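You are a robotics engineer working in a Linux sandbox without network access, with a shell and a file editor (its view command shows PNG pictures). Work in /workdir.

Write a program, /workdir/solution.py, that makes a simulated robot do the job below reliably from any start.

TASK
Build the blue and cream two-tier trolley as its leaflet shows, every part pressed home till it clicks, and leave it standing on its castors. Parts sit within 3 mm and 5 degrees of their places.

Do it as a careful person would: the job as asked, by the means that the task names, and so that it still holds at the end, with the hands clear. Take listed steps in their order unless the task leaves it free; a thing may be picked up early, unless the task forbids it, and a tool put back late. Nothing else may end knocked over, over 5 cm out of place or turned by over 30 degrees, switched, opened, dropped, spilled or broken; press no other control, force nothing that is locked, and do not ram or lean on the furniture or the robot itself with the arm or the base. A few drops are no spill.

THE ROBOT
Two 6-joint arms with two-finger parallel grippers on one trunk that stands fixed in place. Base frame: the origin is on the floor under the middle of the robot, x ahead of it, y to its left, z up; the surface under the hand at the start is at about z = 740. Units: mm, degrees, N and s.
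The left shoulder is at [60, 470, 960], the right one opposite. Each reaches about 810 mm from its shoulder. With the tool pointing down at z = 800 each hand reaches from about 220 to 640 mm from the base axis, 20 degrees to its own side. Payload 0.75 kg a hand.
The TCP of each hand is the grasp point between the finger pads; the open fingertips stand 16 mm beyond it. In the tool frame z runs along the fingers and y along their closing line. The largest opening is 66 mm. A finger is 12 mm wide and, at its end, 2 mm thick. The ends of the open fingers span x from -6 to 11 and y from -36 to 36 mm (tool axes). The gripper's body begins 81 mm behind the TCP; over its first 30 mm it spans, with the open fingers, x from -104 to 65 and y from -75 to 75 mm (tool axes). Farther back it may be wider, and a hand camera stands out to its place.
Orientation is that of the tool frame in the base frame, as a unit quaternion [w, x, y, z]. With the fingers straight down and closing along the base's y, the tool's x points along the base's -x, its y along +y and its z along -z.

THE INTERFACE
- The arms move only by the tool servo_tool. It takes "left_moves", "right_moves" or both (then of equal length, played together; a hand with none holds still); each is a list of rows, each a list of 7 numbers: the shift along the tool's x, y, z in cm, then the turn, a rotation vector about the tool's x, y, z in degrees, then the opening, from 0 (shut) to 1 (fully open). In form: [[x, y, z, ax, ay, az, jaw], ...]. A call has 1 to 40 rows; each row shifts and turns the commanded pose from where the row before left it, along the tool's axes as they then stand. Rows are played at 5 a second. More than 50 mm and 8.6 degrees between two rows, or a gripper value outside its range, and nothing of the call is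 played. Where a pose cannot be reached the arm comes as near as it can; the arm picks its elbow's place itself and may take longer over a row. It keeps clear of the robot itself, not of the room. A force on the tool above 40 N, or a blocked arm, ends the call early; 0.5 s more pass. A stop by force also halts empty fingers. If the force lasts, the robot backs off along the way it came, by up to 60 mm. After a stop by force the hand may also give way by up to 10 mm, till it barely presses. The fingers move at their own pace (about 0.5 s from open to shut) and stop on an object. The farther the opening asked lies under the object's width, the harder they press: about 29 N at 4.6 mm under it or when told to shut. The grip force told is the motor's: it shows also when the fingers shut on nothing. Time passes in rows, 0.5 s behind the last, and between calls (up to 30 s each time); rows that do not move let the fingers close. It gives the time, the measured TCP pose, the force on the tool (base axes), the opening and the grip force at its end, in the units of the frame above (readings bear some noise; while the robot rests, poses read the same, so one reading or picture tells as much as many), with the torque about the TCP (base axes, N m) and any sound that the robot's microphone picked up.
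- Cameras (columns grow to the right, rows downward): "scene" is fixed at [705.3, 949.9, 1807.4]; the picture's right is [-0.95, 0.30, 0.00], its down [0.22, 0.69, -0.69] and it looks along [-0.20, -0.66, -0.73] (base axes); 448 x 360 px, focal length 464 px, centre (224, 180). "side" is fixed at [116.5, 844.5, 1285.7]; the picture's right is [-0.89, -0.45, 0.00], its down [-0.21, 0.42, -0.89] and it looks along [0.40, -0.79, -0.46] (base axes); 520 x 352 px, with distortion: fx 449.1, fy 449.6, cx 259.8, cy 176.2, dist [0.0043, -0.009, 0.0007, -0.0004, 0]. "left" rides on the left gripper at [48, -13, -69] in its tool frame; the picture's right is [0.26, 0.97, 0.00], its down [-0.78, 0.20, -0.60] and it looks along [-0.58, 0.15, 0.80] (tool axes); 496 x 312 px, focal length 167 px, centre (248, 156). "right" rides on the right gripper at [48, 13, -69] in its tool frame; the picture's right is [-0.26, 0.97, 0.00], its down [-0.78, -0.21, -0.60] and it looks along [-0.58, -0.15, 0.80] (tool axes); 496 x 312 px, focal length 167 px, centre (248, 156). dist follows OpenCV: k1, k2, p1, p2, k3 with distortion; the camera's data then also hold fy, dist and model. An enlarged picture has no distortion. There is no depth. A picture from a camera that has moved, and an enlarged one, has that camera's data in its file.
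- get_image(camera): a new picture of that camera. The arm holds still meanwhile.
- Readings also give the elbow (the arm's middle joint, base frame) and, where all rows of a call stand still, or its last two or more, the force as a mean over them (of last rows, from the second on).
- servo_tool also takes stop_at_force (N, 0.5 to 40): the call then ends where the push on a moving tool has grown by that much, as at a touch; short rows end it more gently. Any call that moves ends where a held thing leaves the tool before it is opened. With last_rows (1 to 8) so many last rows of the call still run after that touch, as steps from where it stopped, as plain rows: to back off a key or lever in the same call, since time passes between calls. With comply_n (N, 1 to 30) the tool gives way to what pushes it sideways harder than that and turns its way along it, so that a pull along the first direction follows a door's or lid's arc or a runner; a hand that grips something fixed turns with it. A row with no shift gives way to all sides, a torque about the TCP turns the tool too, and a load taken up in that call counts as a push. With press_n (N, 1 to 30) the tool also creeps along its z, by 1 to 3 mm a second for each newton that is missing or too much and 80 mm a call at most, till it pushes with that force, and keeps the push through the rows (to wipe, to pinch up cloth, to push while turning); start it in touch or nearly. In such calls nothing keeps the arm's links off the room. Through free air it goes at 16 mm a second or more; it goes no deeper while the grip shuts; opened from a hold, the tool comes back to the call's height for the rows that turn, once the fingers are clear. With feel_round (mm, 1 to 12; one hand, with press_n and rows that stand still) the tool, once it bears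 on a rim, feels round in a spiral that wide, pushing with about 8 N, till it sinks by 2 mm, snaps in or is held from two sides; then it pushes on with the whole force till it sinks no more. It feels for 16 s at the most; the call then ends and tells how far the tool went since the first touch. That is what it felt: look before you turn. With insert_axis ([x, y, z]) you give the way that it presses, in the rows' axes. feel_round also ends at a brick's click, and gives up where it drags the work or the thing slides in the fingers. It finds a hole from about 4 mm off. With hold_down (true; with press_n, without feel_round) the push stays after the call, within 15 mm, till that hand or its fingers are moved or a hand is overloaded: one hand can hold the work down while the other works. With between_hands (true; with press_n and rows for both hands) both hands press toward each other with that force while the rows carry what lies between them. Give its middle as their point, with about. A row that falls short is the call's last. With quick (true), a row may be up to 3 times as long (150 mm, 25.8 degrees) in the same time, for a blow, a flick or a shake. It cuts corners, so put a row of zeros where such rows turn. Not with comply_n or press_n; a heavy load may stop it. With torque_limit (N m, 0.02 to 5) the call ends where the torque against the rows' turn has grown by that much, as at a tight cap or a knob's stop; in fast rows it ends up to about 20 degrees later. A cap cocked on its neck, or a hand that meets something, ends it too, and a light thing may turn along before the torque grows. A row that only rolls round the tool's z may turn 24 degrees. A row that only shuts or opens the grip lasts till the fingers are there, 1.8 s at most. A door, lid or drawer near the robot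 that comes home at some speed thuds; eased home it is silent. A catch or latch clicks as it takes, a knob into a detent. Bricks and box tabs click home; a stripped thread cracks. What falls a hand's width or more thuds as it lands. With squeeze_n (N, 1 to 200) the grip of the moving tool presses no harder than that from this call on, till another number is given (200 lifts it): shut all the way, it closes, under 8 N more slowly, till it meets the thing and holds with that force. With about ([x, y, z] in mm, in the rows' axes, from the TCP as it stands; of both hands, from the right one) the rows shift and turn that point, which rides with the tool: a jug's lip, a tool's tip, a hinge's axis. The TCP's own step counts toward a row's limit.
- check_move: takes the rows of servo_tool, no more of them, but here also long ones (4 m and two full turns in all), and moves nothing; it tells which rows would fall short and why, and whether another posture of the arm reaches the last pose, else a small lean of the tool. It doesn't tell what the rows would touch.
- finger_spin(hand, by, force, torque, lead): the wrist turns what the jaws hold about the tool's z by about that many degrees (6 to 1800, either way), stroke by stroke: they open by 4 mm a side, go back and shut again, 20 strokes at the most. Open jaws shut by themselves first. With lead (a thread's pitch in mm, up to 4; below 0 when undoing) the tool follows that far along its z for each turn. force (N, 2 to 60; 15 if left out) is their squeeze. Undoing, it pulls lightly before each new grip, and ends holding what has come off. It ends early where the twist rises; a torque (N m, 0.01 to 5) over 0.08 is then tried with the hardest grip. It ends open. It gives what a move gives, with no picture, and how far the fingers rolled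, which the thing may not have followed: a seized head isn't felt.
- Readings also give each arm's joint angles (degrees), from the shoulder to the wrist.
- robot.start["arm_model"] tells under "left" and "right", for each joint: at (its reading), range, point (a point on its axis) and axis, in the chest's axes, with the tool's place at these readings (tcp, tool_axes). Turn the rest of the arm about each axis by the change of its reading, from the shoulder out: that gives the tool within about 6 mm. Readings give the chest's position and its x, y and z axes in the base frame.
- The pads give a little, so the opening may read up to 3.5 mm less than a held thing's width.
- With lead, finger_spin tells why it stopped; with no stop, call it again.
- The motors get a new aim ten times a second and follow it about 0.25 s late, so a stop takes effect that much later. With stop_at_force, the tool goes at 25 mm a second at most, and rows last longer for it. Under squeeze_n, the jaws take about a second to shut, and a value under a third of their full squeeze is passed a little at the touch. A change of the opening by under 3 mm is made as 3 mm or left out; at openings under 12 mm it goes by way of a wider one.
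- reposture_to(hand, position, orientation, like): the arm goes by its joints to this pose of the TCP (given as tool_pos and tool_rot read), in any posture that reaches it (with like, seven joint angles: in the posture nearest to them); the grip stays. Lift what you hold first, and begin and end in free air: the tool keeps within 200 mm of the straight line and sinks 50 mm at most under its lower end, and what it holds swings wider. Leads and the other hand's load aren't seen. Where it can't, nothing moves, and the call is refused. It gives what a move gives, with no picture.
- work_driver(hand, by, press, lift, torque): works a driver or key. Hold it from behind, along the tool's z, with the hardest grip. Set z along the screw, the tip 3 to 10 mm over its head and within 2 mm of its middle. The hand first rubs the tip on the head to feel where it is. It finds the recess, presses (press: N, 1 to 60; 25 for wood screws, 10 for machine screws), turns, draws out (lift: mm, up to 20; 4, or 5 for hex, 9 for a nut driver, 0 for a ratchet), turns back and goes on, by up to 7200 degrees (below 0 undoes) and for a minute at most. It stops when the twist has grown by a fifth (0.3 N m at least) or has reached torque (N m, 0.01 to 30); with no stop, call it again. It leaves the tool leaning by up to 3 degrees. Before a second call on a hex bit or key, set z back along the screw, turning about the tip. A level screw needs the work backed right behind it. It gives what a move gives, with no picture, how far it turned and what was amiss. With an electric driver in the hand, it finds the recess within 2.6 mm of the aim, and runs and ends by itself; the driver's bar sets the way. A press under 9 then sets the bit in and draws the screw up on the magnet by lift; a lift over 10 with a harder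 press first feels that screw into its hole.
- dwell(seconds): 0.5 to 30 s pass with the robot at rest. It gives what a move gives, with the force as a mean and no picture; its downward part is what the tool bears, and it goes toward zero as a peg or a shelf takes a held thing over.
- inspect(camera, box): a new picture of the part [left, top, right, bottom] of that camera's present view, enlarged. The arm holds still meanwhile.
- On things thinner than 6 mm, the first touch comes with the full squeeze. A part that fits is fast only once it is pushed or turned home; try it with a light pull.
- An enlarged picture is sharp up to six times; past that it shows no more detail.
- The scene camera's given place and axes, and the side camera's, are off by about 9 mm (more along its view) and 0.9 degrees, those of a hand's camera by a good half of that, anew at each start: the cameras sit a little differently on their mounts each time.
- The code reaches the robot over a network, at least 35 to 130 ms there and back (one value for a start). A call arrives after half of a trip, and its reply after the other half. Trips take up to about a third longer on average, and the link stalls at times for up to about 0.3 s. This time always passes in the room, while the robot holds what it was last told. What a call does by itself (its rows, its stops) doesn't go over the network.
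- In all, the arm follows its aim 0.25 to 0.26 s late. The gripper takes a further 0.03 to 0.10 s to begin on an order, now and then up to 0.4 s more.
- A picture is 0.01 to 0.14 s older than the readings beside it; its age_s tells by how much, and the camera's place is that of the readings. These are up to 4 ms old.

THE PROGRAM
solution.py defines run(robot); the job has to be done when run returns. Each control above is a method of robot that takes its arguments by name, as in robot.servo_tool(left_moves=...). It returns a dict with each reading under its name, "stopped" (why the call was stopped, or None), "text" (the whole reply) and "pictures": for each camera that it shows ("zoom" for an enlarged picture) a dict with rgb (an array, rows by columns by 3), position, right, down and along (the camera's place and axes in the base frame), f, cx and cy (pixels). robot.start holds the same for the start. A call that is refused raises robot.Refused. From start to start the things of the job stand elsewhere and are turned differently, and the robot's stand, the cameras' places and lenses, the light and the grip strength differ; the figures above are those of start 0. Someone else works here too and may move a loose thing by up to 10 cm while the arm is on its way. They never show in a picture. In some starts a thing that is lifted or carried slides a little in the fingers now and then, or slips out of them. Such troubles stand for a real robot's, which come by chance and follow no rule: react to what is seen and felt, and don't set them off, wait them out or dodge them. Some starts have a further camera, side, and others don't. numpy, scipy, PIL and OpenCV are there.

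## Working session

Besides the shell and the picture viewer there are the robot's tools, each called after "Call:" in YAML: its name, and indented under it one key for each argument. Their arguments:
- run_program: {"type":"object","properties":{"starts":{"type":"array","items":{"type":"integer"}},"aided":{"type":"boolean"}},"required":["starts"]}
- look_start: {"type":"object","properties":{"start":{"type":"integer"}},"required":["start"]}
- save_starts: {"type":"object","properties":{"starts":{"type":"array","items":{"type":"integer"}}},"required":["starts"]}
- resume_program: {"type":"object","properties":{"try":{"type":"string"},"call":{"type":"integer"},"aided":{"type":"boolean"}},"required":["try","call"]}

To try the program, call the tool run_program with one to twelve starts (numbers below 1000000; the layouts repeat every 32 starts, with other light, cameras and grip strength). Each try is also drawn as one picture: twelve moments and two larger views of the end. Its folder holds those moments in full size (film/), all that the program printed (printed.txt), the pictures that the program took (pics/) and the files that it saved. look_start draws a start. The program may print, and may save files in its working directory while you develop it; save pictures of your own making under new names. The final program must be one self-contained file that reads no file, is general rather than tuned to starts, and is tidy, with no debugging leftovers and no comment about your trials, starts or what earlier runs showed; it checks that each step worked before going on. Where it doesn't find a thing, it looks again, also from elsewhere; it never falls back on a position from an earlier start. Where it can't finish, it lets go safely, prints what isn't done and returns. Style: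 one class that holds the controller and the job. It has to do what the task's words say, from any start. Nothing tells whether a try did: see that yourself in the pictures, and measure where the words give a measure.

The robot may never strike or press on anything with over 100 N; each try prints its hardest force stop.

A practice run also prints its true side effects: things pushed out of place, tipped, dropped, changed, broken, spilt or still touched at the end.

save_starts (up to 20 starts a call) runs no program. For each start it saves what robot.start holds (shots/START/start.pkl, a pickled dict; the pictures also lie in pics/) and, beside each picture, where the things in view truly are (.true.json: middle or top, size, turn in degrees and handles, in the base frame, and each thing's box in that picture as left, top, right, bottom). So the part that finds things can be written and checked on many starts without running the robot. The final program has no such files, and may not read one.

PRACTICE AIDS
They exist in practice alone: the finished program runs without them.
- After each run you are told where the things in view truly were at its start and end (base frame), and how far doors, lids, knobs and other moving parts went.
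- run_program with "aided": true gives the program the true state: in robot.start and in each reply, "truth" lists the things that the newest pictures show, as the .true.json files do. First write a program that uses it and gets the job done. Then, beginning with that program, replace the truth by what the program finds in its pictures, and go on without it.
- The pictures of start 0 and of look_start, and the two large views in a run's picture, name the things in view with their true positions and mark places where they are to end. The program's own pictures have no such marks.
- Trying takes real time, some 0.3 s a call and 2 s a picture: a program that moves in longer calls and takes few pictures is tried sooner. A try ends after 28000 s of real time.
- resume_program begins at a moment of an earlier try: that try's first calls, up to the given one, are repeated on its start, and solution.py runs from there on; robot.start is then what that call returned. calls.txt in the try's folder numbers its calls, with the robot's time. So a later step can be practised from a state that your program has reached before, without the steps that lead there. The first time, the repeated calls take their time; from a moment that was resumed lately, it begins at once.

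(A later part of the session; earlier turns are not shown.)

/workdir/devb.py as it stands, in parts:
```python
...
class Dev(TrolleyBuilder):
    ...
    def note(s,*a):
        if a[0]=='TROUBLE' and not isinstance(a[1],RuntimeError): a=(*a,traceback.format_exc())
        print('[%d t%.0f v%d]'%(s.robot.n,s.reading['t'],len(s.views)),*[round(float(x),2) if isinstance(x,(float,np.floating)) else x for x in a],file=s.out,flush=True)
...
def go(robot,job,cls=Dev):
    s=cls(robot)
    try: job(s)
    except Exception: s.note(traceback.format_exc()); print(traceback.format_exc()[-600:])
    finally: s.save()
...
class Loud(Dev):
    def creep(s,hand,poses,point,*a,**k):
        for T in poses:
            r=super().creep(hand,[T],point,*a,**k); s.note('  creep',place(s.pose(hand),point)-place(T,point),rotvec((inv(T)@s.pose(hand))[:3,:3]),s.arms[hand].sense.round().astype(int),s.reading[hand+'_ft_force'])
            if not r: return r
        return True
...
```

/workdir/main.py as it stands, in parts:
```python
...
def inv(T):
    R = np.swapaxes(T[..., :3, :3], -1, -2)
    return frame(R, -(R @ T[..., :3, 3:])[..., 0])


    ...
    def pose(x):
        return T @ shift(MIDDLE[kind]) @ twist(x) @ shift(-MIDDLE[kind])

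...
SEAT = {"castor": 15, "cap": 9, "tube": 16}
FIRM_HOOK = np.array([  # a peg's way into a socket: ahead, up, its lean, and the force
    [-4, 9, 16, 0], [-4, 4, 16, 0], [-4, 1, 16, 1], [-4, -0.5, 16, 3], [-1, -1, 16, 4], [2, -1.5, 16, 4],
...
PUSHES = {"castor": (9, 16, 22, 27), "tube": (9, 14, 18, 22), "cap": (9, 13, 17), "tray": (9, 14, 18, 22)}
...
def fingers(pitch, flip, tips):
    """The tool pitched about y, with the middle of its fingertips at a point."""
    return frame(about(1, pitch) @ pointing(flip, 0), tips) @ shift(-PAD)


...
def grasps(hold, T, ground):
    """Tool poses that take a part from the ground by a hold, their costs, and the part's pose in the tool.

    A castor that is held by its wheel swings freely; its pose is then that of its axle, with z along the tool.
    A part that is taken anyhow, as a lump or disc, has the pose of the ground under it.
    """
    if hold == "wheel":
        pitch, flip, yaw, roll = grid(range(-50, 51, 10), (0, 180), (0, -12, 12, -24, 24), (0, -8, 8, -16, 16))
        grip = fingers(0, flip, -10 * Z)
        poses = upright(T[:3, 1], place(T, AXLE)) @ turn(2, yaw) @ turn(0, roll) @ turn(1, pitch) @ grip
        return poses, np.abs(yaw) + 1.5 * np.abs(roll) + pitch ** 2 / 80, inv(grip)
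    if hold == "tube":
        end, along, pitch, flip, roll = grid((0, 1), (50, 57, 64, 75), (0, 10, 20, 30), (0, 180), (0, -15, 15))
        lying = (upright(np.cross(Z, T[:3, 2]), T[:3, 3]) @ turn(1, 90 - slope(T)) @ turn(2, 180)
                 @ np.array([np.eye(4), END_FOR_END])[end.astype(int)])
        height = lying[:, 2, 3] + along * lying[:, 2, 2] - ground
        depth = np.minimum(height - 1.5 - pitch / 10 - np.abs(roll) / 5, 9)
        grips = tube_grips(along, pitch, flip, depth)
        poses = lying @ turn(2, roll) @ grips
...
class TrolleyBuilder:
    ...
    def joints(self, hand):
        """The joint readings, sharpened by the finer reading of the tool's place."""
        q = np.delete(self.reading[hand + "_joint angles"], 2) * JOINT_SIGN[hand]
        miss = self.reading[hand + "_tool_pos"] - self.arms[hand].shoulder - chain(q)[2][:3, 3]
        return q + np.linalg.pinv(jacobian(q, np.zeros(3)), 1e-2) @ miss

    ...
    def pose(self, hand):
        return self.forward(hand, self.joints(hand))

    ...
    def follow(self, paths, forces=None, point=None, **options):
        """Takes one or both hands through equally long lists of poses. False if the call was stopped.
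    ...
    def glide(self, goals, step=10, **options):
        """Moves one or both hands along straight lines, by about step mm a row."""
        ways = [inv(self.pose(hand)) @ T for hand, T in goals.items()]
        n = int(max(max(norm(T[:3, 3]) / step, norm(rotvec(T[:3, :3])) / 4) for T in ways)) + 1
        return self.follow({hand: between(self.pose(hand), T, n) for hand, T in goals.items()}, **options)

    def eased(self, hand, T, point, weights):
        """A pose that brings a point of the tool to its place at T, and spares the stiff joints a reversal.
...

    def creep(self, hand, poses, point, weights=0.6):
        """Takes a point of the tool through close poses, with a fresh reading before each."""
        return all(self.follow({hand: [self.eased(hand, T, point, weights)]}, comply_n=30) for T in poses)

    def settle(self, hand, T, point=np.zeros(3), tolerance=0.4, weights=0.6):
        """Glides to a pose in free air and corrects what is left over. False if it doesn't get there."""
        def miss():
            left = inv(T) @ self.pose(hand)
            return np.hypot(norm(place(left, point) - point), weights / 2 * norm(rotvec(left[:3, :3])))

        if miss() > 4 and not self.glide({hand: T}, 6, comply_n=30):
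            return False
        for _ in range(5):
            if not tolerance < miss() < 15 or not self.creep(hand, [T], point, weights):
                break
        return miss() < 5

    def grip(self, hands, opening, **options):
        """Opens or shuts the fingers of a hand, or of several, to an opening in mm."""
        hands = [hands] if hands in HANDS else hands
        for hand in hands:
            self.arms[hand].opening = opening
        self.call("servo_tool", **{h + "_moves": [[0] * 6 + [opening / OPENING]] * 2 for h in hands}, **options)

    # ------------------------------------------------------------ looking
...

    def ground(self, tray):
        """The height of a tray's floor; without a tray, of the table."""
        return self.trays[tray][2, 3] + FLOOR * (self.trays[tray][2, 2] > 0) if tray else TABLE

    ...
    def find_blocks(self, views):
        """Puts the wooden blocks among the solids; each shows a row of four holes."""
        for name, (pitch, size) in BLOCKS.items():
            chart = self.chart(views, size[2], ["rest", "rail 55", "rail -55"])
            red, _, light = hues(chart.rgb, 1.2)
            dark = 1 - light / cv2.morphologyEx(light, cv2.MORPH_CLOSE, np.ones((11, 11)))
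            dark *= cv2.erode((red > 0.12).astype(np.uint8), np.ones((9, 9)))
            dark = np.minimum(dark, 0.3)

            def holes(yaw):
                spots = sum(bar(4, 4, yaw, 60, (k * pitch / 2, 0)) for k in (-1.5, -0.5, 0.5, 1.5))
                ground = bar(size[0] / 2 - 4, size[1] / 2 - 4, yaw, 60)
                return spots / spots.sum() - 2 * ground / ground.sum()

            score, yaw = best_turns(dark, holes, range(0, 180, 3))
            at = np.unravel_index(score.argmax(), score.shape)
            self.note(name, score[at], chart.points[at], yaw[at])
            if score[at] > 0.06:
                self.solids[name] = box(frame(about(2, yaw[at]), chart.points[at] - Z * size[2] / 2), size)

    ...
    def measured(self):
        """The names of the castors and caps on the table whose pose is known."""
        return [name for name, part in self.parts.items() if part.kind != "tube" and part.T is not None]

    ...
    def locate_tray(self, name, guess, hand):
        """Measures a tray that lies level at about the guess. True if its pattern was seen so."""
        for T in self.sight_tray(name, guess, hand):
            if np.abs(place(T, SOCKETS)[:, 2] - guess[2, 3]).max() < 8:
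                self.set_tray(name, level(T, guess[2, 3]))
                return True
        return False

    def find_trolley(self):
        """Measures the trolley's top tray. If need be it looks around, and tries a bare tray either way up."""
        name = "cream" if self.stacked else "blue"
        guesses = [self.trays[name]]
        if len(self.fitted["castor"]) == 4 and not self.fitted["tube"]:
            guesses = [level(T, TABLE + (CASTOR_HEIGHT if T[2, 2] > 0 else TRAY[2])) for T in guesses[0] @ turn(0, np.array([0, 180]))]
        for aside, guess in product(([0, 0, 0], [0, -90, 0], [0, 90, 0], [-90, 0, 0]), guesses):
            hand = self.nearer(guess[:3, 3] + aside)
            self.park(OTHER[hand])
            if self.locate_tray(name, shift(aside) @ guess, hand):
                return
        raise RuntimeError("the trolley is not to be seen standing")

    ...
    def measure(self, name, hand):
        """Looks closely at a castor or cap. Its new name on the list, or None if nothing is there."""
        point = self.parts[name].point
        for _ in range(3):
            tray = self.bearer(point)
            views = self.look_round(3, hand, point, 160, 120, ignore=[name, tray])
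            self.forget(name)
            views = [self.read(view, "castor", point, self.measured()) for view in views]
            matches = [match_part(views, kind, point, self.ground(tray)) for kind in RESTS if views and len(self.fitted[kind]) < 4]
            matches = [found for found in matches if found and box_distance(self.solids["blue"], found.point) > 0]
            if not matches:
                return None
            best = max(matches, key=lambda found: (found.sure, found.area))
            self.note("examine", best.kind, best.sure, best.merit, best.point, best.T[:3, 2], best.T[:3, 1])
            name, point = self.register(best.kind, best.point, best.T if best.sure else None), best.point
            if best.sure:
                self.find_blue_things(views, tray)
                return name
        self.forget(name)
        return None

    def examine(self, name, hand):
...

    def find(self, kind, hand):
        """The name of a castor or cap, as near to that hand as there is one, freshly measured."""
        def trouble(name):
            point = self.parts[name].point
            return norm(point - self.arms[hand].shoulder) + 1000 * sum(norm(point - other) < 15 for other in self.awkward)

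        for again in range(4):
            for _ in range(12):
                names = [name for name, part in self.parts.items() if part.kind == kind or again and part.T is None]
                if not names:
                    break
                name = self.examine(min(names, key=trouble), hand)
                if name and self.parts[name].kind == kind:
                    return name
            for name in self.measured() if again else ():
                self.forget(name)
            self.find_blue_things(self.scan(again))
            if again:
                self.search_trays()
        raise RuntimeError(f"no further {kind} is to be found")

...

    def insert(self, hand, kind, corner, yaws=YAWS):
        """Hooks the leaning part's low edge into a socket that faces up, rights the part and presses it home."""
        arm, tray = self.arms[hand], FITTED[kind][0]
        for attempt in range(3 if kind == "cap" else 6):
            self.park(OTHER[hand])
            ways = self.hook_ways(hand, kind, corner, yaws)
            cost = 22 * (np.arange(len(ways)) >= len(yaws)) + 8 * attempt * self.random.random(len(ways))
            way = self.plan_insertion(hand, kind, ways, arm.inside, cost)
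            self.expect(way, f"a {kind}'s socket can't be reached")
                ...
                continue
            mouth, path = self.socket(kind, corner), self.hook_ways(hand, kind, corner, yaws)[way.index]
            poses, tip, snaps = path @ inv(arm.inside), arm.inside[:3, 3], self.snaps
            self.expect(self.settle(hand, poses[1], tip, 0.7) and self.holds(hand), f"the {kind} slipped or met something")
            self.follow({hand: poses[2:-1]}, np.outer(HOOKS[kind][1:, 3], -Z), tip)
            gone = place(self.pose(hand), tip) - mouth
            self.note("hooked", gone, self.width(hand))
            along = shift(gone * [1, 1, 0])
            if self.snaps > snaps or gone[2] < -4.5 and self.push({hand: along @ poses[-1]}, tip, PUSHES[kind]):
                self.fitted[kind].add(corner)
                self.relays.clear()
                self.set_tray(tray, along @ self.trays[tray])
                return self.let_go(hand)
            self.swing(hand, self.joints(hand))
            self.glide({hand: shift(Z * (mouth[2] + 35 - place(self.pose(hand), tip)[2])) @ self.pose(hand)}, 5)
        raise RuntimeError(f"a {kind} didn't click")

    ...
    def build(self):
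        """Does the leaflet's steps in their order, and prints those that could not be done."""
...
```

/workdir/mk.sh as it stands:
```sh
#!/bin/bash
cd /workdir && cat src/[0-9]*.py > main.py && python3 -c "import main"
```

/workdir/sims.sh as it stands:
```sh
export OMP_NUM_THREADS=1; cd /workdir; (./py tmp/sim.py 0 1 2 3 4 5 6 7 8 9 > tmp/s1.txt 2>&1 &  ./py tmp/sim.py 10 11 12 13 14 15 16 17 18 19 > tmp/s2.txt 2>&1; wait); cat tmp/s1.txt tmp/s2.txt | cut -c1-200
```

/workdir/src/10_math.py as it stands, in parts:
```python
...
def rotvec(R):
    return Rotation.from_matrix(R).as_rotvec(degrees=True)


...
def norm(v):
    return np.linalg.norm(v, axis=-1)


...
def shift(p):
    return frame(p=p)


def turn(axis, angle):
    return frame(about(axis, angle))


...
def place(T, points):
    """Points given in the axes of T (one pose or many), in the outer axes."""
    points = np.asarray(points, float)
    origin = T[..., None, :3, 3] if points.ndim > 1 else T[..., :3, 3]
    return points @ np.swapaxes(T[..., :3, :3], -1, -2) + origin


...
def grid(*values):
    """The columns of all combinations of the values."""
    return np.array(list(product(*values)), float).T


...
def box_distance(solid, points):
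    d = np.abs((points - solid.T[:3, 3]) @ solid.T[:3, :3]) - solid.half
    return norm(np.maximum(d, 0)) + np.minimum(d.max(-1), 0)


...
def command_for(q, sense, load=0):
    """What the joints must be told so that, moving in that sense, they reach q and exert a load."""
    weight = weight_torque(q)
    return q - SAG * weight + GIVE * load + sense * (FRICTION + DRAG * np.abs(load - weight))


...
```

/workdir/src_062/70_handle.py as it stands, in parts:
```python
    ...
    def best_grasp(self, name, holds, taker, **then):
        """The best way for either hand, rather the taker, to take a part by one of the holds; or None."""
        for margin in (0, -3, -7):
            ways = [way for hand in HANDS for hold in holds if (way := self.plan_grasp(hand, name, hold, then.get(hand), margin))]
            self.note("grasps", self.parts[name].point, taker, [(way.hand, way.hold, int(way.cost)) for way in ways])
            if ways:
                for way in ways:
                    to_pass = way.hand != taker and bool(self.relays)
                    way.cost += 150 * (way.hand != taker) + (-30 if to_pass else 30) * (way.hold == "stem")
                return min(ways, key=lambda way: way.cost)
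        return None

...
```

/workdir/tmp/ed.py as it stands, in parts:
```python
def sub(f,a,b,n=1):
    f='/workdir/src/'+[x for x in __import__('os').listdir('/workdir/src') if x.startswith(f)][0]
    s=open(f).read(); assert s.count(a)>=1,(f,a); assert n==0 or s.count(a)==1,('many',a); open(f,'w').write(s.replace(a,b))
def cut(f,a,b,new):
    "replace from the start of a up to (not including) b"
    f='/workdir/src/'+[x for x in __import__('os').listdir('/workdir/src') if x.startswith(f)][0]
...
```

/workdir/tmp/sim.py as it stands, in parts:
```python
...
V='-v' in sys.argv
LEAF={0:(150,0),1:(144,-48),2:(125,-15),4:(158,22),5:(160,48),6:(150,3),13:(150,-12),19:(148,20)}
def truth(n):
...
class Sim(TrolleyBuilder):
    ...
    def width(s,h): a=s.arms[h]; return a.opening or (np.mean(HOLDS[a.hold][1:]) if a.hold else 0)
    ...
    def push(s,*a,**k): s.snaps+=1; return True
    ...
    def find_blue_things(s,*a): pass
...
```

```bash
cd /workdir && ./py - <<'E'
from ed import *
sub('30','''        pitch, flip, yaw, roll = grid(range(-50, 51, 10), (0, 180), (0, -12, 12, -24, 24), (0, -8, 8, -16, 16))
        grip = fingers(0, flip, -10 * Z)
''','''        pitch, flip, yaw, roll, depth = grid(range(-50, 51, 10), (0, 180), (0, -12, 12, -24, 24), (0, -8, 8, -16, 16), (10, 2, -5))
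        grip = fingers(0, flip, -np.outer(depth, Z))
''')
sub('30','''        return poses, np.abs(yaw) + 1.5 * np.abs(roll) + pitch ** 2 / 80, inv(grip)''','''        return poses, np.abs(yaw) + 1.5 * np.abs(roll) + pitch ** 2 / 80 + 3 * (10 - depth), inv(grip)''')
sub('60','''chart.points[at] - Z * size[2] / 2), size)''','''chart.points[at] - Z * size[2] / 2), np.add(size, 3))''')
cut('50','    def settle(self','    def grip(self','''    def settle(self, hand, T, point=np.zeros(3), tolerance=0.4, weights=0.6):
        """Glides to a pose and corrects what is left over, unless something holds it up. False if it doesn't get there."""
        def miss():
            left = inv(T) @ self.pose(hand)
            return np.hypot(norm(place(left, point) - point), weights / 2 * norm(rotvec(left[:3, :3])))

        arm = self.arms[hand]
        if miss() > 4 and not self.glide({hand: T}, 6, comply_n=30):
            return False
        for _ in range(5):
            if arm.command is not None and np.abs(arm.command - command_for(self.joints(hand), arm.sense))[:3].max() > 1.1:
                self.note("held up", miss())
                return miss() < 3
            if not tolerance < miss() < 15:
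                break
            if not self.follow({hand: [self.eased(hand, T, point, weights)]}, comply_n=30):
                return False
        return miss() < 5

''')
cut('50','    def creep(self','    def settle(self','')
sub('70','''        """The best way for either hand, rather the taker, to take a part by one of the holds; or None."""
        for margin in (0, -3, -7):
''','''        """The best way for either hand, rather the taker, to take a part by one of the holds; or None.

        If there is no free way, the fingers may brush the part's neighbours; more so once it has been found out of reach.
        """
        for margin in (0, -3) + (-7,) * (self.retries > 0 or self.is_awkward(name)):
''')
sub('60','''    def find(self, kind, hand):
        """The name of a castor or cap, as near to that hand as there is one, freshly measured."""
        def trouble(name):
            point = self.parts[name].point
            return norm(point - self.arms[hand].shoulder) + 1000 * sum(norm(point - other) < 15 for other in self.awkward)
''','''    def is_awkward(self, name):
        """How often a part has been found out of reach where it lies."""
        return sum(norm(self.parts[name].point - point) < 15 for point in self.awkward)

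    def find(self, kind, hand):
        """The name of a castor or cap, as near to that hand as there is one, freshly measured."""
        def trouble(name):
            return norm(self.parts[name].point - self.arms[hand].shoulder) + 1000 * self.is_awkward(name)
''')
E
sed -i 's/is_awkward/awkwardness/g' src/*.py; sed -i 's/(self.retries > 0 or self.awkwardness(name))/bool(self.retries or self.awkwardness(name))/' src/70_handle.py; grep -n "creep" src/*.py devb.py | head; cat tmp/ed.py
```

```text
devb.py:66:    def creep(s,hand,poses,point,*a,**k):
devb.py:68:            r=super().creep(hand,[T],point,*a,**k); s.note('  creep',place(s.pose(hand),point)-place(T,point),rotvec((inv(T)@s.pose(hand))[:3,:3]),s.arms[hand].sense.round().astype(int),s.reading[hand+'_ft_force'])
def sub(f,a,b,n=1):
    f='/workdir/src/'+[x for x in __import__('os').listdir('/workdir/src') if x.startswith(f)][0]
    s=open(f).read(); assert s.count(a)>=1,(f,a); assert n==0 or s.count(a)==1,('many',a); open(f,'w').write(s.replace(a,b))
def cut(f,a,b,new):
    "replace from the start of a up to (not including) b"
    f='/workdir/src/'+[x for x in __import__('os').listdir('/workdir/src') if x.startswith(f)][0]
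    s=open(f).read(); assert s.count(a)==1,(f,a,s.count(a)); i=s.index(a); j=s.index(b,i+1) if b else len(s); open(f,'w').write(s[:i]+new+s[j:])
```

```bash
cd /workdir && ./py - <<'E'
from ed import *
sub('60','''    def ground(self, tray):''','''    def top(self):
        """The name of the trolley's top tray."""
        return "cream" if self.stacked else "blue"

    def ground(self, tray):''')
sub('60','''        name = "cream" if self.stacked else "blue"
        guesses = [self.trays[name]]''','''        name = self.top()
        guesses = [self.trays[name]]''')
sub('70','''        name = "cream" if self.stacked else "blue"
        home = ''','''        name = self.top()
        home = ''')
sub('60','''                self.find_blue_things(views, tray)
                return name
''','''                self.find_blue_things(views, tray)
                return name
            if box_distance(self.solids["blue"], point) < 25:  # it may be the edge of the tray, if that has moved
                self.locate_tray(self.top(), self.trays[self.top()], hand)
''')
sub('70','''            if self.snaps > snaps or gone[2] < -4.5 and self.push({hand: along @ poses[-1]}, tip, PUSHES[kind]):
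                self.fitted''','''            if self.snaps == snaps and gone[2] < -ENTERED[kind]:
                self.push({hand: along @ poses[-1]}, tip, PUSHES[kind])
            if self.snaps == snaps and kind == "castor" and gone[2] < -8:
                self.unjam(hand)
            if self.snaps > snaps:
                self.fitted''')
sub('70','''    def insert(self, hand''','''    def unjam(self, hand):
        """Lets a castor that is wedged deep in its socket stand free, grips it anew and pushes again."""
        for _ in range(2):
            self.note("unjam", self.width(hand))
            self.grip(hand, self.width(hand) + 10)
            self.grip(hand, 0)
            if self.push({hand: shift(-2 * Z) @ self.pose(hand)}, self.arms[hand].inside[:3, 3], (16, 24, 32)):
                return

    def insert(self, hand''')
sub('30','''FIRM_HOOK = np''','''ENTERED = {"castor": 6.5, "cap": 4.5, "tube": 4.5}  # the depth that shows a peg to be in its socket
FIRM_HOOK = np''')
E
sed -i '/^class Loud/,/^        return True/d' devb.py; cat >> devb.py <<'E'
class Skew(Dev):
    "believes a castor to be tilted about its axle, to practise unjam"
    sign=1
    def watch(s,hand):
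        r=super().watch(hand); arm=s.arms[hand]
        if arm.hold=='hood':
            s.sign=-s.sign; a=s.sign*(7+len(s.fitted['castor'])); arm.inside=arm.inside@turn(1,a); s.note('SKEW',a)
        return r
    def turn_over(s): raise KeyboardInterrupt
def part(s):
    try: s.build()
    except KeyboardInterrupt: pass
E
./mk.sh; sed -i 's/10 11 12 13 14 15 16 17 18 19 >/16 17 18 19 20 21 22 23 24 25 26 27 28 29 30 31 >/; s/0 1 2 3 4 5 6 7 8 9 >/0 1 2 3 4 5 6 7 8 9 10 11 12 13 14 15 >/' sims.sh; sed -i 's/19:(148,20)}/19:(148,20),28:(153,2),29:(156,0)}/' tmp/sim.py; time bash sims.sh
```

```text
0 ok moves 6 stuck 0 jumps 0 19s
1 ok moves 7 stuck 0 jumps 0 17s
2 ok moves 7 stuck 0 jumps 0 18s
3 ok moves 5 stuck 0 jumps 0 20s
4 ok moves 8 stuck 2 jumps 0 18s
5 ok moves 6 stuck 0 jumps 0 16s
6 ok moves 6 stuck 0 jumps 0 14s
7 ok moves 10 stuck 0 jumps 0 19s
8 ok moves 8 stuck 0 jumps 0 18s
9 ok moves 7 stuck 0 jumps 0 16s
10 ok moves 5 stuck 0 jumps 0 13s
11 ok moves 6 stuck 0 jumps 0 15s
12 ok moves 6 stuck 0 jumps 0 16s
13 ok moves 7 stuck 1 jumps 0 17s
14 ok moves 4 stuck 0 jumps 0 14s
15 ok moves 6 stuck 0 jumps 0 15s
16 ok moves 6 stuck 0 jumps 0 19s
17 ok moves 6 stuck 0 jumps 0 17s
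18 ok moves 7 stuck 0 jumps 0 17s
19 ok moves 8 stuck 2 jumps 0 20s
20 FAIL ('fit_castor', 2) no further castor is to be found | hooked [-3  2 -7] 30.0 moves 4 stuck 0 jumps 0 7s
21 ok moves 6 stuck 0 jumps 0 19s
22 FAIL ('fit_castor', 2) no further castor is to be found | hooked [-2  2 -7] 30.0 moves 5 stuck 0 jumps 0 6s
23 FAIL ('fit_castor', 0) no further castor is to be found | lay [555 480 746] -80.0 -27.9 [ -10   52   72   30   71 -124] moves 5 stuck 0 jumps 0 6s
24 ok moves 6 stuck 0 jumps 0 16s
25 ok moves 6 stuck 0 jumps 0 16s
26 ok moves 5 stuck 0 jumps 0 14s
27 FAIL ('mount_cream_tray',) out of reach in let_go | depths [11 11 11 11] moves 9 stuck 0 jumps 0 16s
28 ok moves 9 stuck 0 jumps 0 17s
29 ok moves 7 stuck 3 jumps 0 17s
30 ok moves 7 stuck 0 jumps 0 15s
31 ok moves 5 stuck 0 jumps 0 15s
real	4m26.597s
user	7m46.234s
sys	0m9.327s
```

```bash
cd /workdir && cat > solution.py <<'E'
import sys,os; sys.path.insert(0,'/workdir')
from devb import *
def run(robot):
    if os.getcwd().endswith(('start54','start56')): go(robot,part,Skew)
    else: go(robot,Dev.build,Dev)
E
```

```text
(no output)
```

Call:
run_program:
  starts: [54,56,60,61,85,87,93,117]

```text
start 54: the program ran to its end; ended at 1089 s after 804 calls; force stops 0; side effects: none; picture: runs/065_start54/film.png
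truly, at the start (base frame, mm): blue trolley tray middle [500.0, -40.0, 757.0], turned -90.0 degrees; blue castor middle [463.0, 433.0, 749.0], turned 39.0 degrees; blue castor middle [317.0, 79.0, 749.0], turned -69.0 degrees; blue castor middle [294.0, 410.0, 749.0], turned 19.0 degrees; blue castor middle [385.0, -60.0, 752.0], turned -17.0 degrees; cream tube middle [574.0, 338.0, 762.0], turned -83.0 degrees; cream tube middle [579.0, 293.0, 762.0], turned -83.0 degrees; cream tube middle [584.0, 248.0, 762.0], turned -83.0 degrees; cream tube middle [589.0, 203.0, 762.0], turned -83.0 degrees; cream trolley tray middle [521.0, -429.0, 757.0], turned -8.0 degrees; blue end cap middle [391.0, -257.0, 749.0], turned 173.0 degrees; blue end cap middle [419.0, 145.0, 749.0], turned -43.0 degrees; blue end cap middle [447.0, -256.0, 749.0], turned 71.0 degrees; blue end cap middle [344.0, -263.0, 749.0], turned -164.0 degrees; castor block middle [345.0, 270.0, 751.0], turned -90.0 degrees; second blue castor wheel middle [307.0, 106.0, 756.0], turned to -1.9 degrees (shut 0.0, open 360.0)
truly, at the end (base frame, mm): blue trolley tray middle [491.0, -36.0, 757.0], turned -87.0 degrees; blue castor middle [578.0, -171.0, 768.0], turned -136.0 degrees; blue castor middle [562.0, 108.0, 768.0], turned -99.0 degrees; cream tube middle [574.0, 338.0, 762.0], turned -83.0 degrees; cream tube middle [579.0, 293.0, 762.0], turned -83.0 degrees; cream tube middle [584.0, 248.0, 762.0], turned -83.0 degrees; cream tube middle [589.0, 203.0, 762.0], turned -83.0 degrees; cream trolley tray middle [521.0, -429.0, 757.0], turned -8.0 degrees; blue end cap middle [391.0, -257.0, 749.0], turned 173.0 degrees; blue end cap middle [433.0, 303.0, 749.0], turned 111.0 degrees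; blue end cap middle [435.0, 234.0, 749.0], turned -150.0 degrees; blue end cap middle [344.0, -263.0, 749.0], turned -164.0 degrees; first blue castor wheel middle [586.0, -176.0, 796.0], turned to -19.4 degrees (shut 0.0, open 360.0); first blue castor swivel middle [584.0, -175.0, 790.0], turned to -75.1 degrees (shut 0.0, open 360.0); third blue castor wheel middle [411.0, -181.0, 796.0], turned to -0.2 degrees (shut 0.0, open 360.0); trolley leaflet middle [740.0, -58.0, 873.0], turned -88.0 degrees
truly, parts that move: second blue castor wheel turns from 0 (shut) to 360 (open) degrees: -1.9 at the start, -82 to 9.8 on the way, -15.8 at the end; second blue castor swivel turns from 0 (shut) to 360 (open) degrees: 0.3 at the start, -1.1 to 6.9 on the way, 6.9 at the end; fourth blue castor wheel turns from 0 (shut) to 360 (open) degrees: 22.8 at the start, 22.8 to 28.6 on the way, 27.6 at the end; fourth blue castor swivel turns from 0 (shut) to 360 (open) degrees: 1.1 at the start, 1.1 to 72.4 on the way, 72.4 at the end; third blue castor wheel turns from 0 (shut) to 360 (open) degrees: -1.9 at the start, -2.3 to -0.2 on the way, -0.2 at the end; third blue castor swivel turns from 0 (shut) to 360 (open) degrees: 0.3 at the start, -2.3 to 6.8 on the way, 4.5 at the end; first blue castor wheel turns from 0 (shut) to 360 (open) degrees: -3.5 at the start, -20.6 to -3.2 on the way, -19.4 at the end; first blue castor swivel turns from 0 (shut) to 360 (open) degrees: 0 at the start, -82.6 to 3.4 on the way, -75.1 at the end
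Trouble: a castor didn't click.

start 56: the program ran to its end; ended at 921 s after 662 calls; force stops 0; side effects: none; picture: runs/065_start56/film.png
truly, at the start (base frame, mm): blue trolley tray middle [550.0, 10.0, 757.0], turned -90.0 degrees; blue castor middle [465.0, 477.0, 752.0], turned -174.0 degrees; blue castor middle [337.0, 133.0, 749.0], turned -23.0 degrees; blue castor middle [447.0, 192.0, 752.0], turned -38.0 degrees; blue castor middle [536.0, 461.0, 749.0], turned 76.0 degrees; cream tube middle [570.0, 388.0, 762.0], turned -90.0 degrees; cream tube middle [570.0, 343.0, 762.0], turned -90.0 degrees; cream tube middle [570.0, 298.0, 762.0], turned -90.0 degrees; cream tube middle [570.0, 253.0, 762.0], turned -90.0 degrees; cream trolley tray middle [490.0, -335.0, 757.0], turned 167.0 degrees; blue end cap middle [406.0, -172.0, 749.0], turned -121.0 degrees; blue end cap middle [659.0, -170.0, 749.0], turned -96.0 degrees; blue end cap middle [320.0, 89.0, 749.0], turned -104.0 degrees; blue end cap middle [495.0, -170.0, 749.0], turned -42.0 degrees; third blue castor swivel middle [456.0, 213.0, 752.0], turned to 2.1 degrees (shut 0.0, open 360.0); third blue castor wheel middle [458.0, 219.0, 752.0], turned to 33.1 degrees (shut 0.0, open 360.0)
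truly, at the end (base frame, mm): 
truly, parts that move: third blue castor swivel turns from 0 (shut) to 360 (open) degrees: 2.1 at the start, -77.6 to 2.5 on the way, -77.4 at the end; third blue castor wheel turns from 0 (shut) to 360 (open) degrees: 33.1 at the start, 29.7 to 33.1 on the way, 30.8 at the end; second blue castor wheel turns from 0 (shut) to 360 (open) degrees: -2.9 at the start, -104.6 to -2.9 on the way, -41.3 at the end; second blue castor swivel turns from 0 (shut) to 360 (open) degrees: 0 at the start, -3.6 to 7.3 on the way, 0.8 at the end; first blue castor swivel turns from 0 (shut) to 360 (open) degrees: -3.5 at the start, -75.6 to -2.1 on the way, -74.1 at the end; first blue castor wheel turns from 0 (shut) to 360 (open) degrees: -4.2 at the start, -4.2 to -1.2 on the way, -1.2 at the end; fourth blue castor wheel turns from 0 (shut) to 360 (open) degrees: -8.3 at the start, -8.3 to -7.7 on the way, -7.7 at the end; fourth blue castor swivel turns from 0 (shut) to 360 (open) degrees: 0.2 at the start, 0.2 to 19.6 on the way, 19.6 at the end

start 60: the program ran to its end; ended at 1861 s after 1319 calls; force stops 0; side effects: none; picture: runs/065_start60/film.png
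truly, at the start (base frame, mm): blue trolley tray middle [450.0, -90.0, 757.0], turned -90.0 degrees; blue castor middle [303.0, 59.0, 749.0], turned -145.0 degrees; blue castor middle [292.0, 374.0, 749.0], turned -64.0 degrees; blue castor middle [331.0, 43.0, 752.0], turned 126.0 degrees; blue castor middle [369.0, 114.0, 749.0], turned -22.0 degrees; cream tube middle [512.0, 315.0, 762.0], turned -94.0 degrees; cream tube middle [509.0, 270.0, 762.0], turned -94.0 degrees; cream tube middle [505.0, 225.0, 762.0], turned -94.0 degrees; cream tube middle [502.0, 181.0, 762.0], turned -94.0 degrees; cream trolley tray middle [427.0, -487.0, 757.0], turned 134.0 degrees; blue end cap middle [356.0, 154.0, 749.0], turned -23.0 degrees; blue end cap middle [337.0, -286.0, 749.0], turned 18.0 degrees; blue end cap middle [565.0, -60.0, 749.0], turned -5.0 degrees; blue end cap middle [522.0, -289.0, 749.0], turned 169.0 degrees; cap strip middle [270.0, -130.0, 747.0], turned -90.0 degrees; first blue castor wheel middle [327.0, 74.0, 756.0], turned to -11.0 degrees (shut 0.0, open 360.0)
truly, at the end (base frame, mm): blue trolley tray middle [385.0, -72.0, 792.0], turned -90.0 degrees; blue castor middle [305.0, -212.0, 781.0], turned 32.0 degrees; blue castor middle [464.0, -212.0, 781.0], turned -173.0 degrees; blue castor middle [305.0, 68.0, 781.0], turned -90.0 degrees; cream tube middle [305.0, 68.0, 883.0], turned 169.0 degrees; cream tube middle [464.0, 68.0, 883.0], turned -147.0 degrees; cream tube middle [305.0, -212.0, 883.0], turned 68.0 degrees; cream tube middle [464.0, -212.0, 883.0], turned 174.0 degrees; cream trolley tray middle [385.0, -72.0, 974.0], turned -90.0 degrees; blue end cap middle [305.0, 68.0, 993.0], turned 148.0 degrees; blue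 end cap middle [305.0, -212.0, 993.0], turned -48.0 degrees; blue end cap middle [464.0, 68.0, 993.0], turned 43.0 degrees; blue end cap middle [464.0, -212.0, 993.0], turned -91.0 degrees; first blue castor swivel middle [312.0, -212.0, 759.0], turned to -151.8 degrees (shut 0.0, open 360.0); castor block middle [295.0, 220.0, 751.0], turned -90.0 degrees; first blue castor wheel middle [314.0, -212.0, 753.0], turned to -410.6 degrees (shut 0.0, open 360.0)
truly, parts that move: first blue castor wheel turns from 0 (shut) to 360 (open) degrees: -11 at the start, -410.6 to -7.6 on the way, -410.6 at the end; first blue castor swivel turns from 0 (shut) to 360 (open) degrees: -2.3 at the start, -164.2 to -0.9 on the way, -151.8 at the end; third blue castor wheel turns from 0 (shut) to 360 (open) degrees: 3 at the start, -92.4 to 3 on the way, -91.4 at the end; third blue castor swivel turns from 0 (shut) to 360 (open) degrees: 0.2 at the start, -92.5 to 0.2 on the way, -58.3 at the end; fourth blue castor wheel turns from 0 (shut) to 360 (open) degrees: -2.8 at the start, -344 to 15.7 on the way, -344 at the end; fourth blue castor swivel turns from 0 (shut) to 360 (open) degrees: 0.3 at the start, -1.7 to 103.3 on the way, 103.3 at the end; second blue castor wheel turns from 0 (shut) to 360 (open) degrees: -2.9 at the start, -135.4 to -2.3 on the way, -118.6 at the end; second blue castor swivel turns from 0 (shut) to 360 (open) degrees: 0 at the start, -7.7 to 9.7 on the way, -4.6 at the end
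The trolley is built.

start 61: the program ran to its end; ended at 1747 s after 1238 calls; force stops 0; side effects: none; picture: runs/065_start61/film.png
truly, at the start (base frame, mm): blue trolley tray middle [500.0, -40.0, 757.0], turned -90.0 degrees; blue castor middle [435.0, 264.0, 747.0], turned -67.0 degrees; blue castor middle [411.0, 157.0, 752.0], turned 134.0 degrees; blue castor middle [397.0, 421.0, 749.0], turned 162.0 degrees; blue castor middle [370.0, -110.0, 749.0], turned 84.0 degrees; cream tube middle [520.0, 336.0, 762.0], turned -91.0 degrees; cream tube middle [520.0, 291.0, 762.0], turned -91.0 degrees; cream tube middle [522.0, 244.0, 762.0], turned -91.0 degrees; cream tube middle [518.0, 201.0, 762.0], turned -91.0 degrees; cream trolley tray middle [448.0, -388.0, 757.0], turned 122.0 degrees; blue end cap middle [618.0, -12.0, 749.0], turned 76.0 degrees; blue end cap middle [372.0, 58.0, 749.0], turned -63.0 degrees; blue end cap middle [531.0, 143.0, 749.0], turned 68.0 degrees; blue end cap middle [349.0, 108.0, 749.0], turned 74.0 degrees; cap strip middle [320.0, -80.0, 747.0], turned -90.0 degrees; fourth blue castor swivel middle [368.0, -132.0, 755.0], turned to 0.3 degrees (shut 0.0, open 360.0)
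truly, at the end (base frame, mm): blue trolley tray middle [437.0, -29.0, 792.0], turned -89.0 degrees; blue castor middle [359.0, -169.0, 781.0], turned 31.0 degrees; blue castor middle [356.0, 111.0, 781.0], turned 107.0 degrees; blue castor middle [518.0, -168.0, 781.0], turned 178.0 degrees; blue castor middle [515.0, 112.0, 781.0], turned -166.0 degrees; cream tube middle [356.0, 111.0, 883.0], turned 153.0 degrees; cream tube middle [515.0, 112.0, 883.0], turned -148.0 degrees; cream tube middle [359.0, -169.0, 883.0], turned -159.0 degrees; cream tube middle [518.0, -168.0, 883.0], turned -146.0 degrees; cream trolley tray middle [437.0, -29.0, 974.0], turned -89.0 degrees; blue end cap middle [359.0, -169.0, 993.0], turned -42.0 degrees; blue end cap middle [518.0, -168.0, 993.0], turned -77.0 degrees; blue end cap middle [356.0, 110.0, 993.0], turned 79.0 degrees; blue end cap middle [515.0, 112.0, 993.0], turned 61.0 degrees; castor block middle [345.0, 270.0, 751.0], turned -90.0 degrees; first blue castor swivel middle [353.0, -169.0, 760.0], turned to 37.9 degrees (shut 0.0, open 360.0)
truly, parts that move: fourth blue castor swivel turns from 0 (shut) to 360 (open) degrees: 0.3 at the start, 0.3 to 24.4 on the way, 24.4 at the end; second blue castor wheel turns from 0 (shut) to 360 (open) degrees: 16.4 at the start, -163.8 to 23.5 on the way, -161.2 at the end; second blue castor swivel turns from 0 (shut) to 360 (open) degrees: -2.2 at the start, -76.6 to -2.2 on the way, -46.7 at the end; first blue castor wheel turns from 0 (shut) to 360 (open) degrees: 27.2 at the start, 2.9 to 759.8 on the way, 746.3 at the end; first blue castor swivel turns from 0 (shut) to 360 (open) degrees: -0.3 at the start, -0.5 to 38.6 on the way, 37.9 at the end; fourth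 blue castor wheel turns from 0 (shut) to 360 (open) degrees: -2.8 at the start, -115.9 to -2.1 on the way, -115.9 at the end; third blue castor wheel turns from 0 (shut) to 360 (open) degrees: -2.9 at the start, -106.8 to -2.7 on the way, -97.9 at the end; third blue castor swivel turns from 0 (shut) to 360 (open) degrees: 0 at the start, -24.9 to 2.5 on the way, -16.8 at the end
The trolley is built.

start 85: the program ran to its end; ended at 1932 s after 1367 calls; force stops 0; side effects: none; picture: runs/065_start85/film.png
truly, at the start (base frame, mm): blue trolley tray middle [550.0, -90.0, 757.0], turned -90.0 degrees; blue castor middle [446.0, 118.0, 749.0], turned -76.0 degrees; blue castor middle [459.0, 367.0, 749.0], turned -118.0 degrees; blue castor middle [427.0, -142.0, 749.0], turned 37.0 degrees; blue castor middle [381.0, 84.0, 749.0], turned 4.0 degrees; cream tube middle [548.0, 282.0, 762.0], turned -77.0 degrees; cream tube middle [558.0, 238.0, 762.0], turned -77.0 degrees; cream tube middle [569.0, 194.0, 762.0], turned -77.0 degrees; cream tube middle [579.0, 151.0, 762.0], turned -77.0 degrees; cream trolley tray middle [537.0, -522.0, 757.0], turned -146.0 degrees; blue end cap middle [321.0, 111.0, 749.0], turned -172.0 degrees; blue end cap middle [431.0, 14.0, 749.0], turned 111.0 degrees; blue end cap middle [410.0, -263.0, 749.0], turned 142.0 degrees; blue end cap middle [341.0, 44.0, 749.0], turned 25.0 degrees; fourth blue castor wheel middle [353.0, 82.0, 756.0], turned to -2.8 degrees (shut 0.0, open 360.0); fourth blue castor swivel middle [359.0, 82.0, 755.0], turned to 0.3 degrees (shut 0.0, open 360.0)
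truly, at the end (base frame, mm): blue trolley tray middle [487.0, -78.0, 792.0], turned -88.0 degrees; blue castor middle [403.0, 59.0, 781.0], turned 34.0 degrees; blue castor middle [572.0, -216.0, 781.0], turned -178.0 degrees; blue castor middle [413.0, -221.0, 781.0], turned 168.0 degrees; cream tube middle [403.0, 59.0, 883.0], turned 134.0 degrees; cream tube middle [562.0, 64.0, 883.0], turned 28.0 degrees; cream tube middle [413.0, -221.0, 883.0], turned 155.0 degrees; cream tube middle [572.0, -216.0, 883.0], turned -160.0 degrees; cream trolley tray middle [487.0, -78.0, 974.0], turned -88.0 degrees; blue end cap middle [562.0, 64.0, 993.0], turned 104.0 degrees; blue end cap middle [572.0, -215.0, 993.0], turned -97.0 degrees; blue end cap middle [403.0, 59.0, 993.0], turned 112.0 degrees; blue end cap middle [413.0, -221.0, 993.0], turned -48.0 degrees; fourth blue castor swivel middle [419.0, -219.0, 760.0], turned to -33.7 degrees (shut 0.0, open 360.0); fourth blue castor wheel middle [421.0, -218.0, 753.0], turned to -229.7 degrees (shut 0.0, open 360.0); castor block middle [395.0, 220.0, 751.0], turned -90.0 degrees
truly, parts that move: fourth blue castor wheel turns from 0 (shut) to 360 (open) degrees: -2.8 at the start, -229.7 to -2.6 on the way, -229.7 at the end; fourth blue castor swivel turns from 0 (shut) to 360 (open) degrees: 0.3 at the start, -33.7 to 0.3 on the way, -33.7 at the end; third blue castor wheel turns from 0 (shut) to 360 (open) degrees: -5.3 at the start, -151.7 to -4.6 on the way, -150.7 at the end; third blue castor swivel turns from 0 (shut) to 360 (open) degrees: -0 at the start, -8.3 to 11 on the way, 11 at the end; first blue castor swivel turns from 0 (shut) to 360 (open) degrees: 0 at the start, -0.5 to 64.6 on the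 way, 64.6 at the end; first blue castor wheel turns from 0 (shut) to 360 (open) degrees: -3.5 at the start, -98.5 to 455.2 on the way, 455.2 at the end; second blue castor wheel turns from 0 (shut) to 360 (open) degrees: -1.9 at the start, -129.9 to -1 on the way, -129.9 at the end; second blue castor swivel turns from 0 (shut) to 360 (open) degrees: 0.3 at the start, -15.6 to 2.4 on the way, -1.4 at the end
The trolley is built.

start 87: the program ran to its end; ended at 1912 s after 1315 calls; force stops 0; side effects: none; picture: runs/065_start87/film.png
truly, at the start (base frame, mm): blue trolley tray middle [501.0, 60.0, 757.0], turned -90.0 degrees; blue castor middle [448.0, 486.0, 749.0], turned 126.0 degrees; blue castor middle [286.0, 145.0, 749.0], turned 87.0 degrees; blue castor middle [363.0, 29.0, 749.0], turned 164.0 degrees; blue castor middle [650.0, 495.0, 749.0], turned 75.0 degrees; cream tube middle [535.0, 407.0, 762.0], turned -102.0 degrees; cream tube middle [525.0, 363.0, 762.0], turned -102.0 degrees; cream tube middle [516.0, 319.0, 762.0], turned -102.0 degrees; cream tube middle [506.0, 275.0, 762.0], turned -102.0 degrees; cream trolley tray middle [454.0, -335.0, 757.0], turned 88.0 degrees; blue end cap middle [365.0, 202.0, 749.0], turned 148.0 degrees; blue end cap middle [390.0, -136.0, 749.0], turned 42.0 degrees; blue end cap middle [533.0, -153.0, 749.0], turned 130.0 degrees; blue end cap middle [369.0, -44.0, 749.0], turned 80.0 degrees; second blue castor wheel middle [285.0, 116.0, 756.0], turned to -1.9 degrees (shut 0.0, open 360.0); second blue castor swivel middle [286.0, 123.0, 755.0], turned to 0.3 degrees (shut 0.0, open 360.0)
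truly, at the end (base frame, mm): blue trolley tray middle [445.0, 22.0, 792.0], turned -93.0 degrees; blue castor middle [531.0, 158.0, 781.0], turned 175.0 degrees; cream tube middle [372.0, 165.0, 883.0], turned 145.0 degrees; cream tube middle [531.0, 158.0, 883.0], turned -151.0 degrees; cream tube middle [359.0, -114.0, 883.0], turned -54.0 degrees; cream tube middle [518.0, -122.0, 883.0], turned -38.0 degrees; cream trolley tray middle [445.0, 22.0, 974.0], turned -93.0 degrees; blue end cap middle [531.0, 158.0, 993.0], turned -14.0 degrees; blue end cap middle [518.0, -122.0, 993.0], turned -125.0 degrees; blue end cap middle [359.0, -115.0, 993.0], turned 150.0 degrees; blue end cap middle [372.0, 165.0, 993.0], turned 53.0 degrees; castor block middle [345.0, 370.0, 751.0], turned -90.0 degrees; tube rest middle [521.0, 341.0, 751.0], turned -102.0 degrees; second blue castor swivel middle [369.0, 171.0, 760.0], turned to 31.2 degrees (shut 0.0, open 360.0); second blue castor wheel middle [368.0, 173.0, 753.0], turned to 540.1 degrees (shut 0.0, open 360.0)
truly, parts that move: second blue castor wheel turns from 0 (shut) to 360 (open) degrees: -1.9 at the start, -80.4 to 540.1 on the way, 540.1 at the end; second blue castor swivel turns from 0 (shut) to 360 (open) degrees: 0.3 at the start, -12.2 to 40.5 on the way, 31.2 at the end; third blue castor wheel turns from 0 (shut) to 360 (open) degrees: -4.8 at the start, -101.8 to -4.8 on the way, -97.8 at the end; third blue castor swivel turns from 0 (shut) to 360 (open) degrees: -1 at the start, -14.7 to 15.8 on the way, 9.6 at the end; first blue castor wheel turns from 0 (shut) to 360 (open) degrees: -3.5 at the start, -106.9 to -3 on the way, -105.6 at the end; first blue castor swivel turns from 0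 (shut) to 360 (open) degrees: 0 at the start, -32.4 to 0.6 on the way, -29.7 at the end; fourth blue castor wheel turns from 0 (shut) to 360 (open) degrees: -2.8 at the start, -82.1 to 514.5 on the way, 501.4 at the end; fourth blue castor swivel turns from 0 (shut) to 360 (open) degrees: 0.3 at the start, -15.1 to 104.9 on the way, 104.9 at the end
Trouble: the cap has moved.
The trolley is built.

start 93: the program ran to its end; ended at 1915 s after 1346 calls; force stops 0; side effects: none; picture: runs/065_start93/film.png
truly, at the start (base frame, mm): blue trolley tray middle [500.0, -40.0, 757.0], turned -90.0 degrees; blue castor middle [435.0, 264.0, 747.0], turned -67.0 degrees; blue castor middle [411.0, 157.0, 752.0], turned 134.0 degrees; blue castor middle [397.0, 421.0, 749.0], turned 162.0 degrees; blue castor middle [370.0, -110.0, 749.0], turned 84.0 degrees; cream tube middle [520.0, 336.0, 762.0], turned -91.0 degrees; cream tube middle [520.0, 291.0, 762.0], turned -91.0 degrees; cream tube middle [522.0, 244.0, 762.0], turned -91.0 degrees; cream tube middle [518.0, 201.0, 762.0], turned -91.0 degrees; cream trolley tray middle [448.0, -388.0, 757.0], turned 122.0 degrees; blue end cap middle [618.0, -12.0, 749.0], turned 76.0 degrees; blue end cap middle [372.0, 58.0, 749.0], turned -63.0 degrees; blue end cap middle [531.0, 143.0, 749.0], turned 68.0 degrees; blue end cap middle [349.0, 108.0, 749.0], turned 74.0 degrees; fourth blue castor wheel middle [368.0, -138.0, 756.0], turned to -2.8 degrees (shut 0.0, open 360.0); fourth blue castor swivel middle [368.0, -132.0, 755.0], turned to 0.3 degrees (shut 0.0, open 360.0)
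truly, at the end (base frame, mm): blue trolley tray middle [455.0, -25.0, 792.0], turned -91.0 degrees; blue castor middle [374.0, -164.0, 781.0], turned 150.0 degrees; blue castor middle [377.0, 116.0, 781.0], turned 105.0 degrees; blue castor middle [533.0, -166.0, 781.0], turned 177.0 degrees; blue castor middle [536.0, 114.0, 781.0], turned -167.0 degrees; cream tube middle [377.0, 116.0, 883.0], turned -177.0 degrees; cream tube middle [536.0, 114.0, 883.0], turned 22.0 degrees; cream tube middle [374.0, -164.0, 883.0], turned 167.0 degrees; cream tube middle [533.0, -166.0, 883.0], turned -148.0 degrees; cream trolley tray middle [455.0, -25.0, 974.0], turned -91.0 degrees; blue end cap middle [374.0, -164.0, 993.0], turned -42.0 degrees; blue end cap middle [533.0, -166.0, 993.0], turned -32.0 degrees; blue end cap middle [377.0, 116.0, 993.0], turned 74.0 degrees; blue end cap middle [536.0, 114.0, 993.0], turned 89.0 degrees; castor block middle [345.0, 270.0, 751.0], turned -90.0 degrees; first blue castor swivel middle [370.0, -159.0, 760.0], turned to 200.6 degrees (shut 0.0, open 360.0)
truly, parts that move: fourth blue castor wheel turns from 0 (shut) to 360 (open) degrees: -2.8 at the start, -73.2 to -2.8 on the way, -65.9 at the end; fourth blue castor swivel turns from 0 (shut) to 360 (open) degrees: 0.3 at the start, -8 to 14.2 on the way, 11.9 at the end; second blue castor wheel turns from 0 (shut) to 360 (open) degrees: 16.4 at the start, -131.1 to 24.4 on the way, -119.8 at the end; second blue castor swivel turns from 0 (shut) to 360 (open) degrees: -2.2 at the start, -91.1 to -2.2 on the way, -57.2 at the end; first blue castor wheel turns from 0 (shut) to 360 (open) degrees: 27.2 at the start, 27.2 to 639.3 on the way, 639.3 at the end; third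 blue castor swivel turns from 0 (shut) to 360 (open) degrees: 0 at the start, -22.5 to 0.9 on the way, -16.7 at the end; third blue castor wheel turns from 0 (shut) to 360 (open) degrees: -2.9 at the start, -81.3 to -2.1 on the way, -69.2 at the end; first blue castor swivel turns from 0 (shut) to 360 (open) degrees: -0.3 at the start, -11 to 201.7 on the way, 200.6 at the end
The trolley is built.

start 117: the program ran to its end; ended at 1880 s after 1289 calls; force stops 0; side effects: none; picture: runs/065_start117/film.png
truly, at the start (base frame, mm): blue trolley tray middle [550.0, -90.0, 757.0], turned -90.0 degrees; blue castor middle [446.0, 118.0, 749.0], turned -76.0 degrees; blue castor middle [458.0, 367.0, 749.0], turned -118.0 degrees; blue castor middle [427.0, -141.0, 749.0], turned 37.0 degrees; blue castor middle [381.0, 84.0, 749.0], turned 4.0 degrees; cream tube middle [548.0, 282.0, 762.0], turned -77.0 degrees; cream tube middle [558.0, 238.0, 762.0], turned -77.0 degrees; cream tube middle [569.0, 195.0, 762.0], turned -77.0 degrees; cream tube middle [579.0, 151.0, 762.0], turned -77.0 degrees; cream trolley tray middle [537.0, -522.0, 757.0], turned -146.0 degrees; blue end cap middle [321.0, 111.0, 749.0], turned -172.0 degrees; blue end cap middle [431.0, 14.0, 749.0], turned 111.0 degrees; blue end cap middle [410.0, -263.0, 749.0], turned 142.0 degrees; blue end cap middle [341.0, 44.0, 749.0], turned 25.0 degrees; fourth blue castor wheel middle [353.0, 82.0, 756.0], turned to -2.8 degrees (shut 0.0, open 360.0); fourth blue castor swivel middle [359.0, 82.0, 755.0], turned to 0.3 degrees (shut 0.0, open 360.0)
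truly, at the end (base frame, mm): blue trolley tray middle [490.0, -76.0, 792.0], turned -92.0 degrees; blue castor middle [416.0, 67.0, 781.0], turned -2.0 degrees; blue castor middle [563.0, -219.0, 781.0], turned 178.0 degrees; blue castor middle [405.0, -213.0, 781.0], turned -179.0 degrees; cream tube middle [416.0, 67.0, 883.0], turned 9.0 degrees; cream tube middle [575.0, 60.0, 883.0], turned 22.0 degrees; cream tube middle [405.0, -213.0, 883.0], turned 149.0 degrees; cream tube middle [563.0, -219.0, 883.0], turned -165.0 degrees; cream trolley tray middle [490.0, -76.0, 974.0], turned -92.0 degrees; blue end cap middle [575.0, 61.0, 993.0], turned 98.0 degrees; blue end cap middle [405.0, -213.0, 993.0], turned -71.0 degrees; blue end cap middle [564.0, -219.0, 993.0], turned -128.0 degrees; blue end cap middle [416.0, 67.0, 993.0], turned 70.0 degrees; fourth blue castor swivel middle [411.0, -212.0, 760.0], turned to -3.3 degrees (shut 0.0, open 360.0); castor block middle [394.0, 220.0, 751.0], turned -90.0 degrees; fourth blue castor wheel middle [413.0, -212.0, 753.0], turned to -229.7 degrees (shut 0.0, open 360.0)
truly, parts that move: fourth blue castor wheel turns from 0 (shut) to 360 (open) degrees: -2.8 at the start, -229.7 to -2.8 on the way, -229.7 at the end; fourth blue castor swivel turns from 0 (shut) to 360 (open) degrees: 0.3 at the start, -29 to 3 on the way, -3.3 at the end; third blue castor wheel turns from 0 (shut) to 360 (open) degrees: -5.3 at the start, -107.1 to -0.4 on the way, -107.1 at the end; third blue castor swivel turns from 0 (shut) to 360 (open) degrees: -0 at the start, -20.4 to 13.1 on the way, -9.1 at the end; first blue castor swivel turns from 0 (shut) to 360 (open) degrees: 0 at the start, -19 to 15.8 on the way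, -19 at the end; first blue castor wheel turns from 0 (shut) to 360 (open) degrees: -3.5 at the start, -93.9 to 396.9 on the way, 388.7 at the end; second blue castor wheel turns from 0 (shut) to 360 (open) degrees: -1.9 at the start, -104.9 to -0.6 on the way, -104.9 at the end; second blue castor swivel turns from 0 (shut) to 360 (open) degrees: 0.3 at the start, -15.1 to 6.6 on the way, -7.5 at the end
The trolley is built.
```

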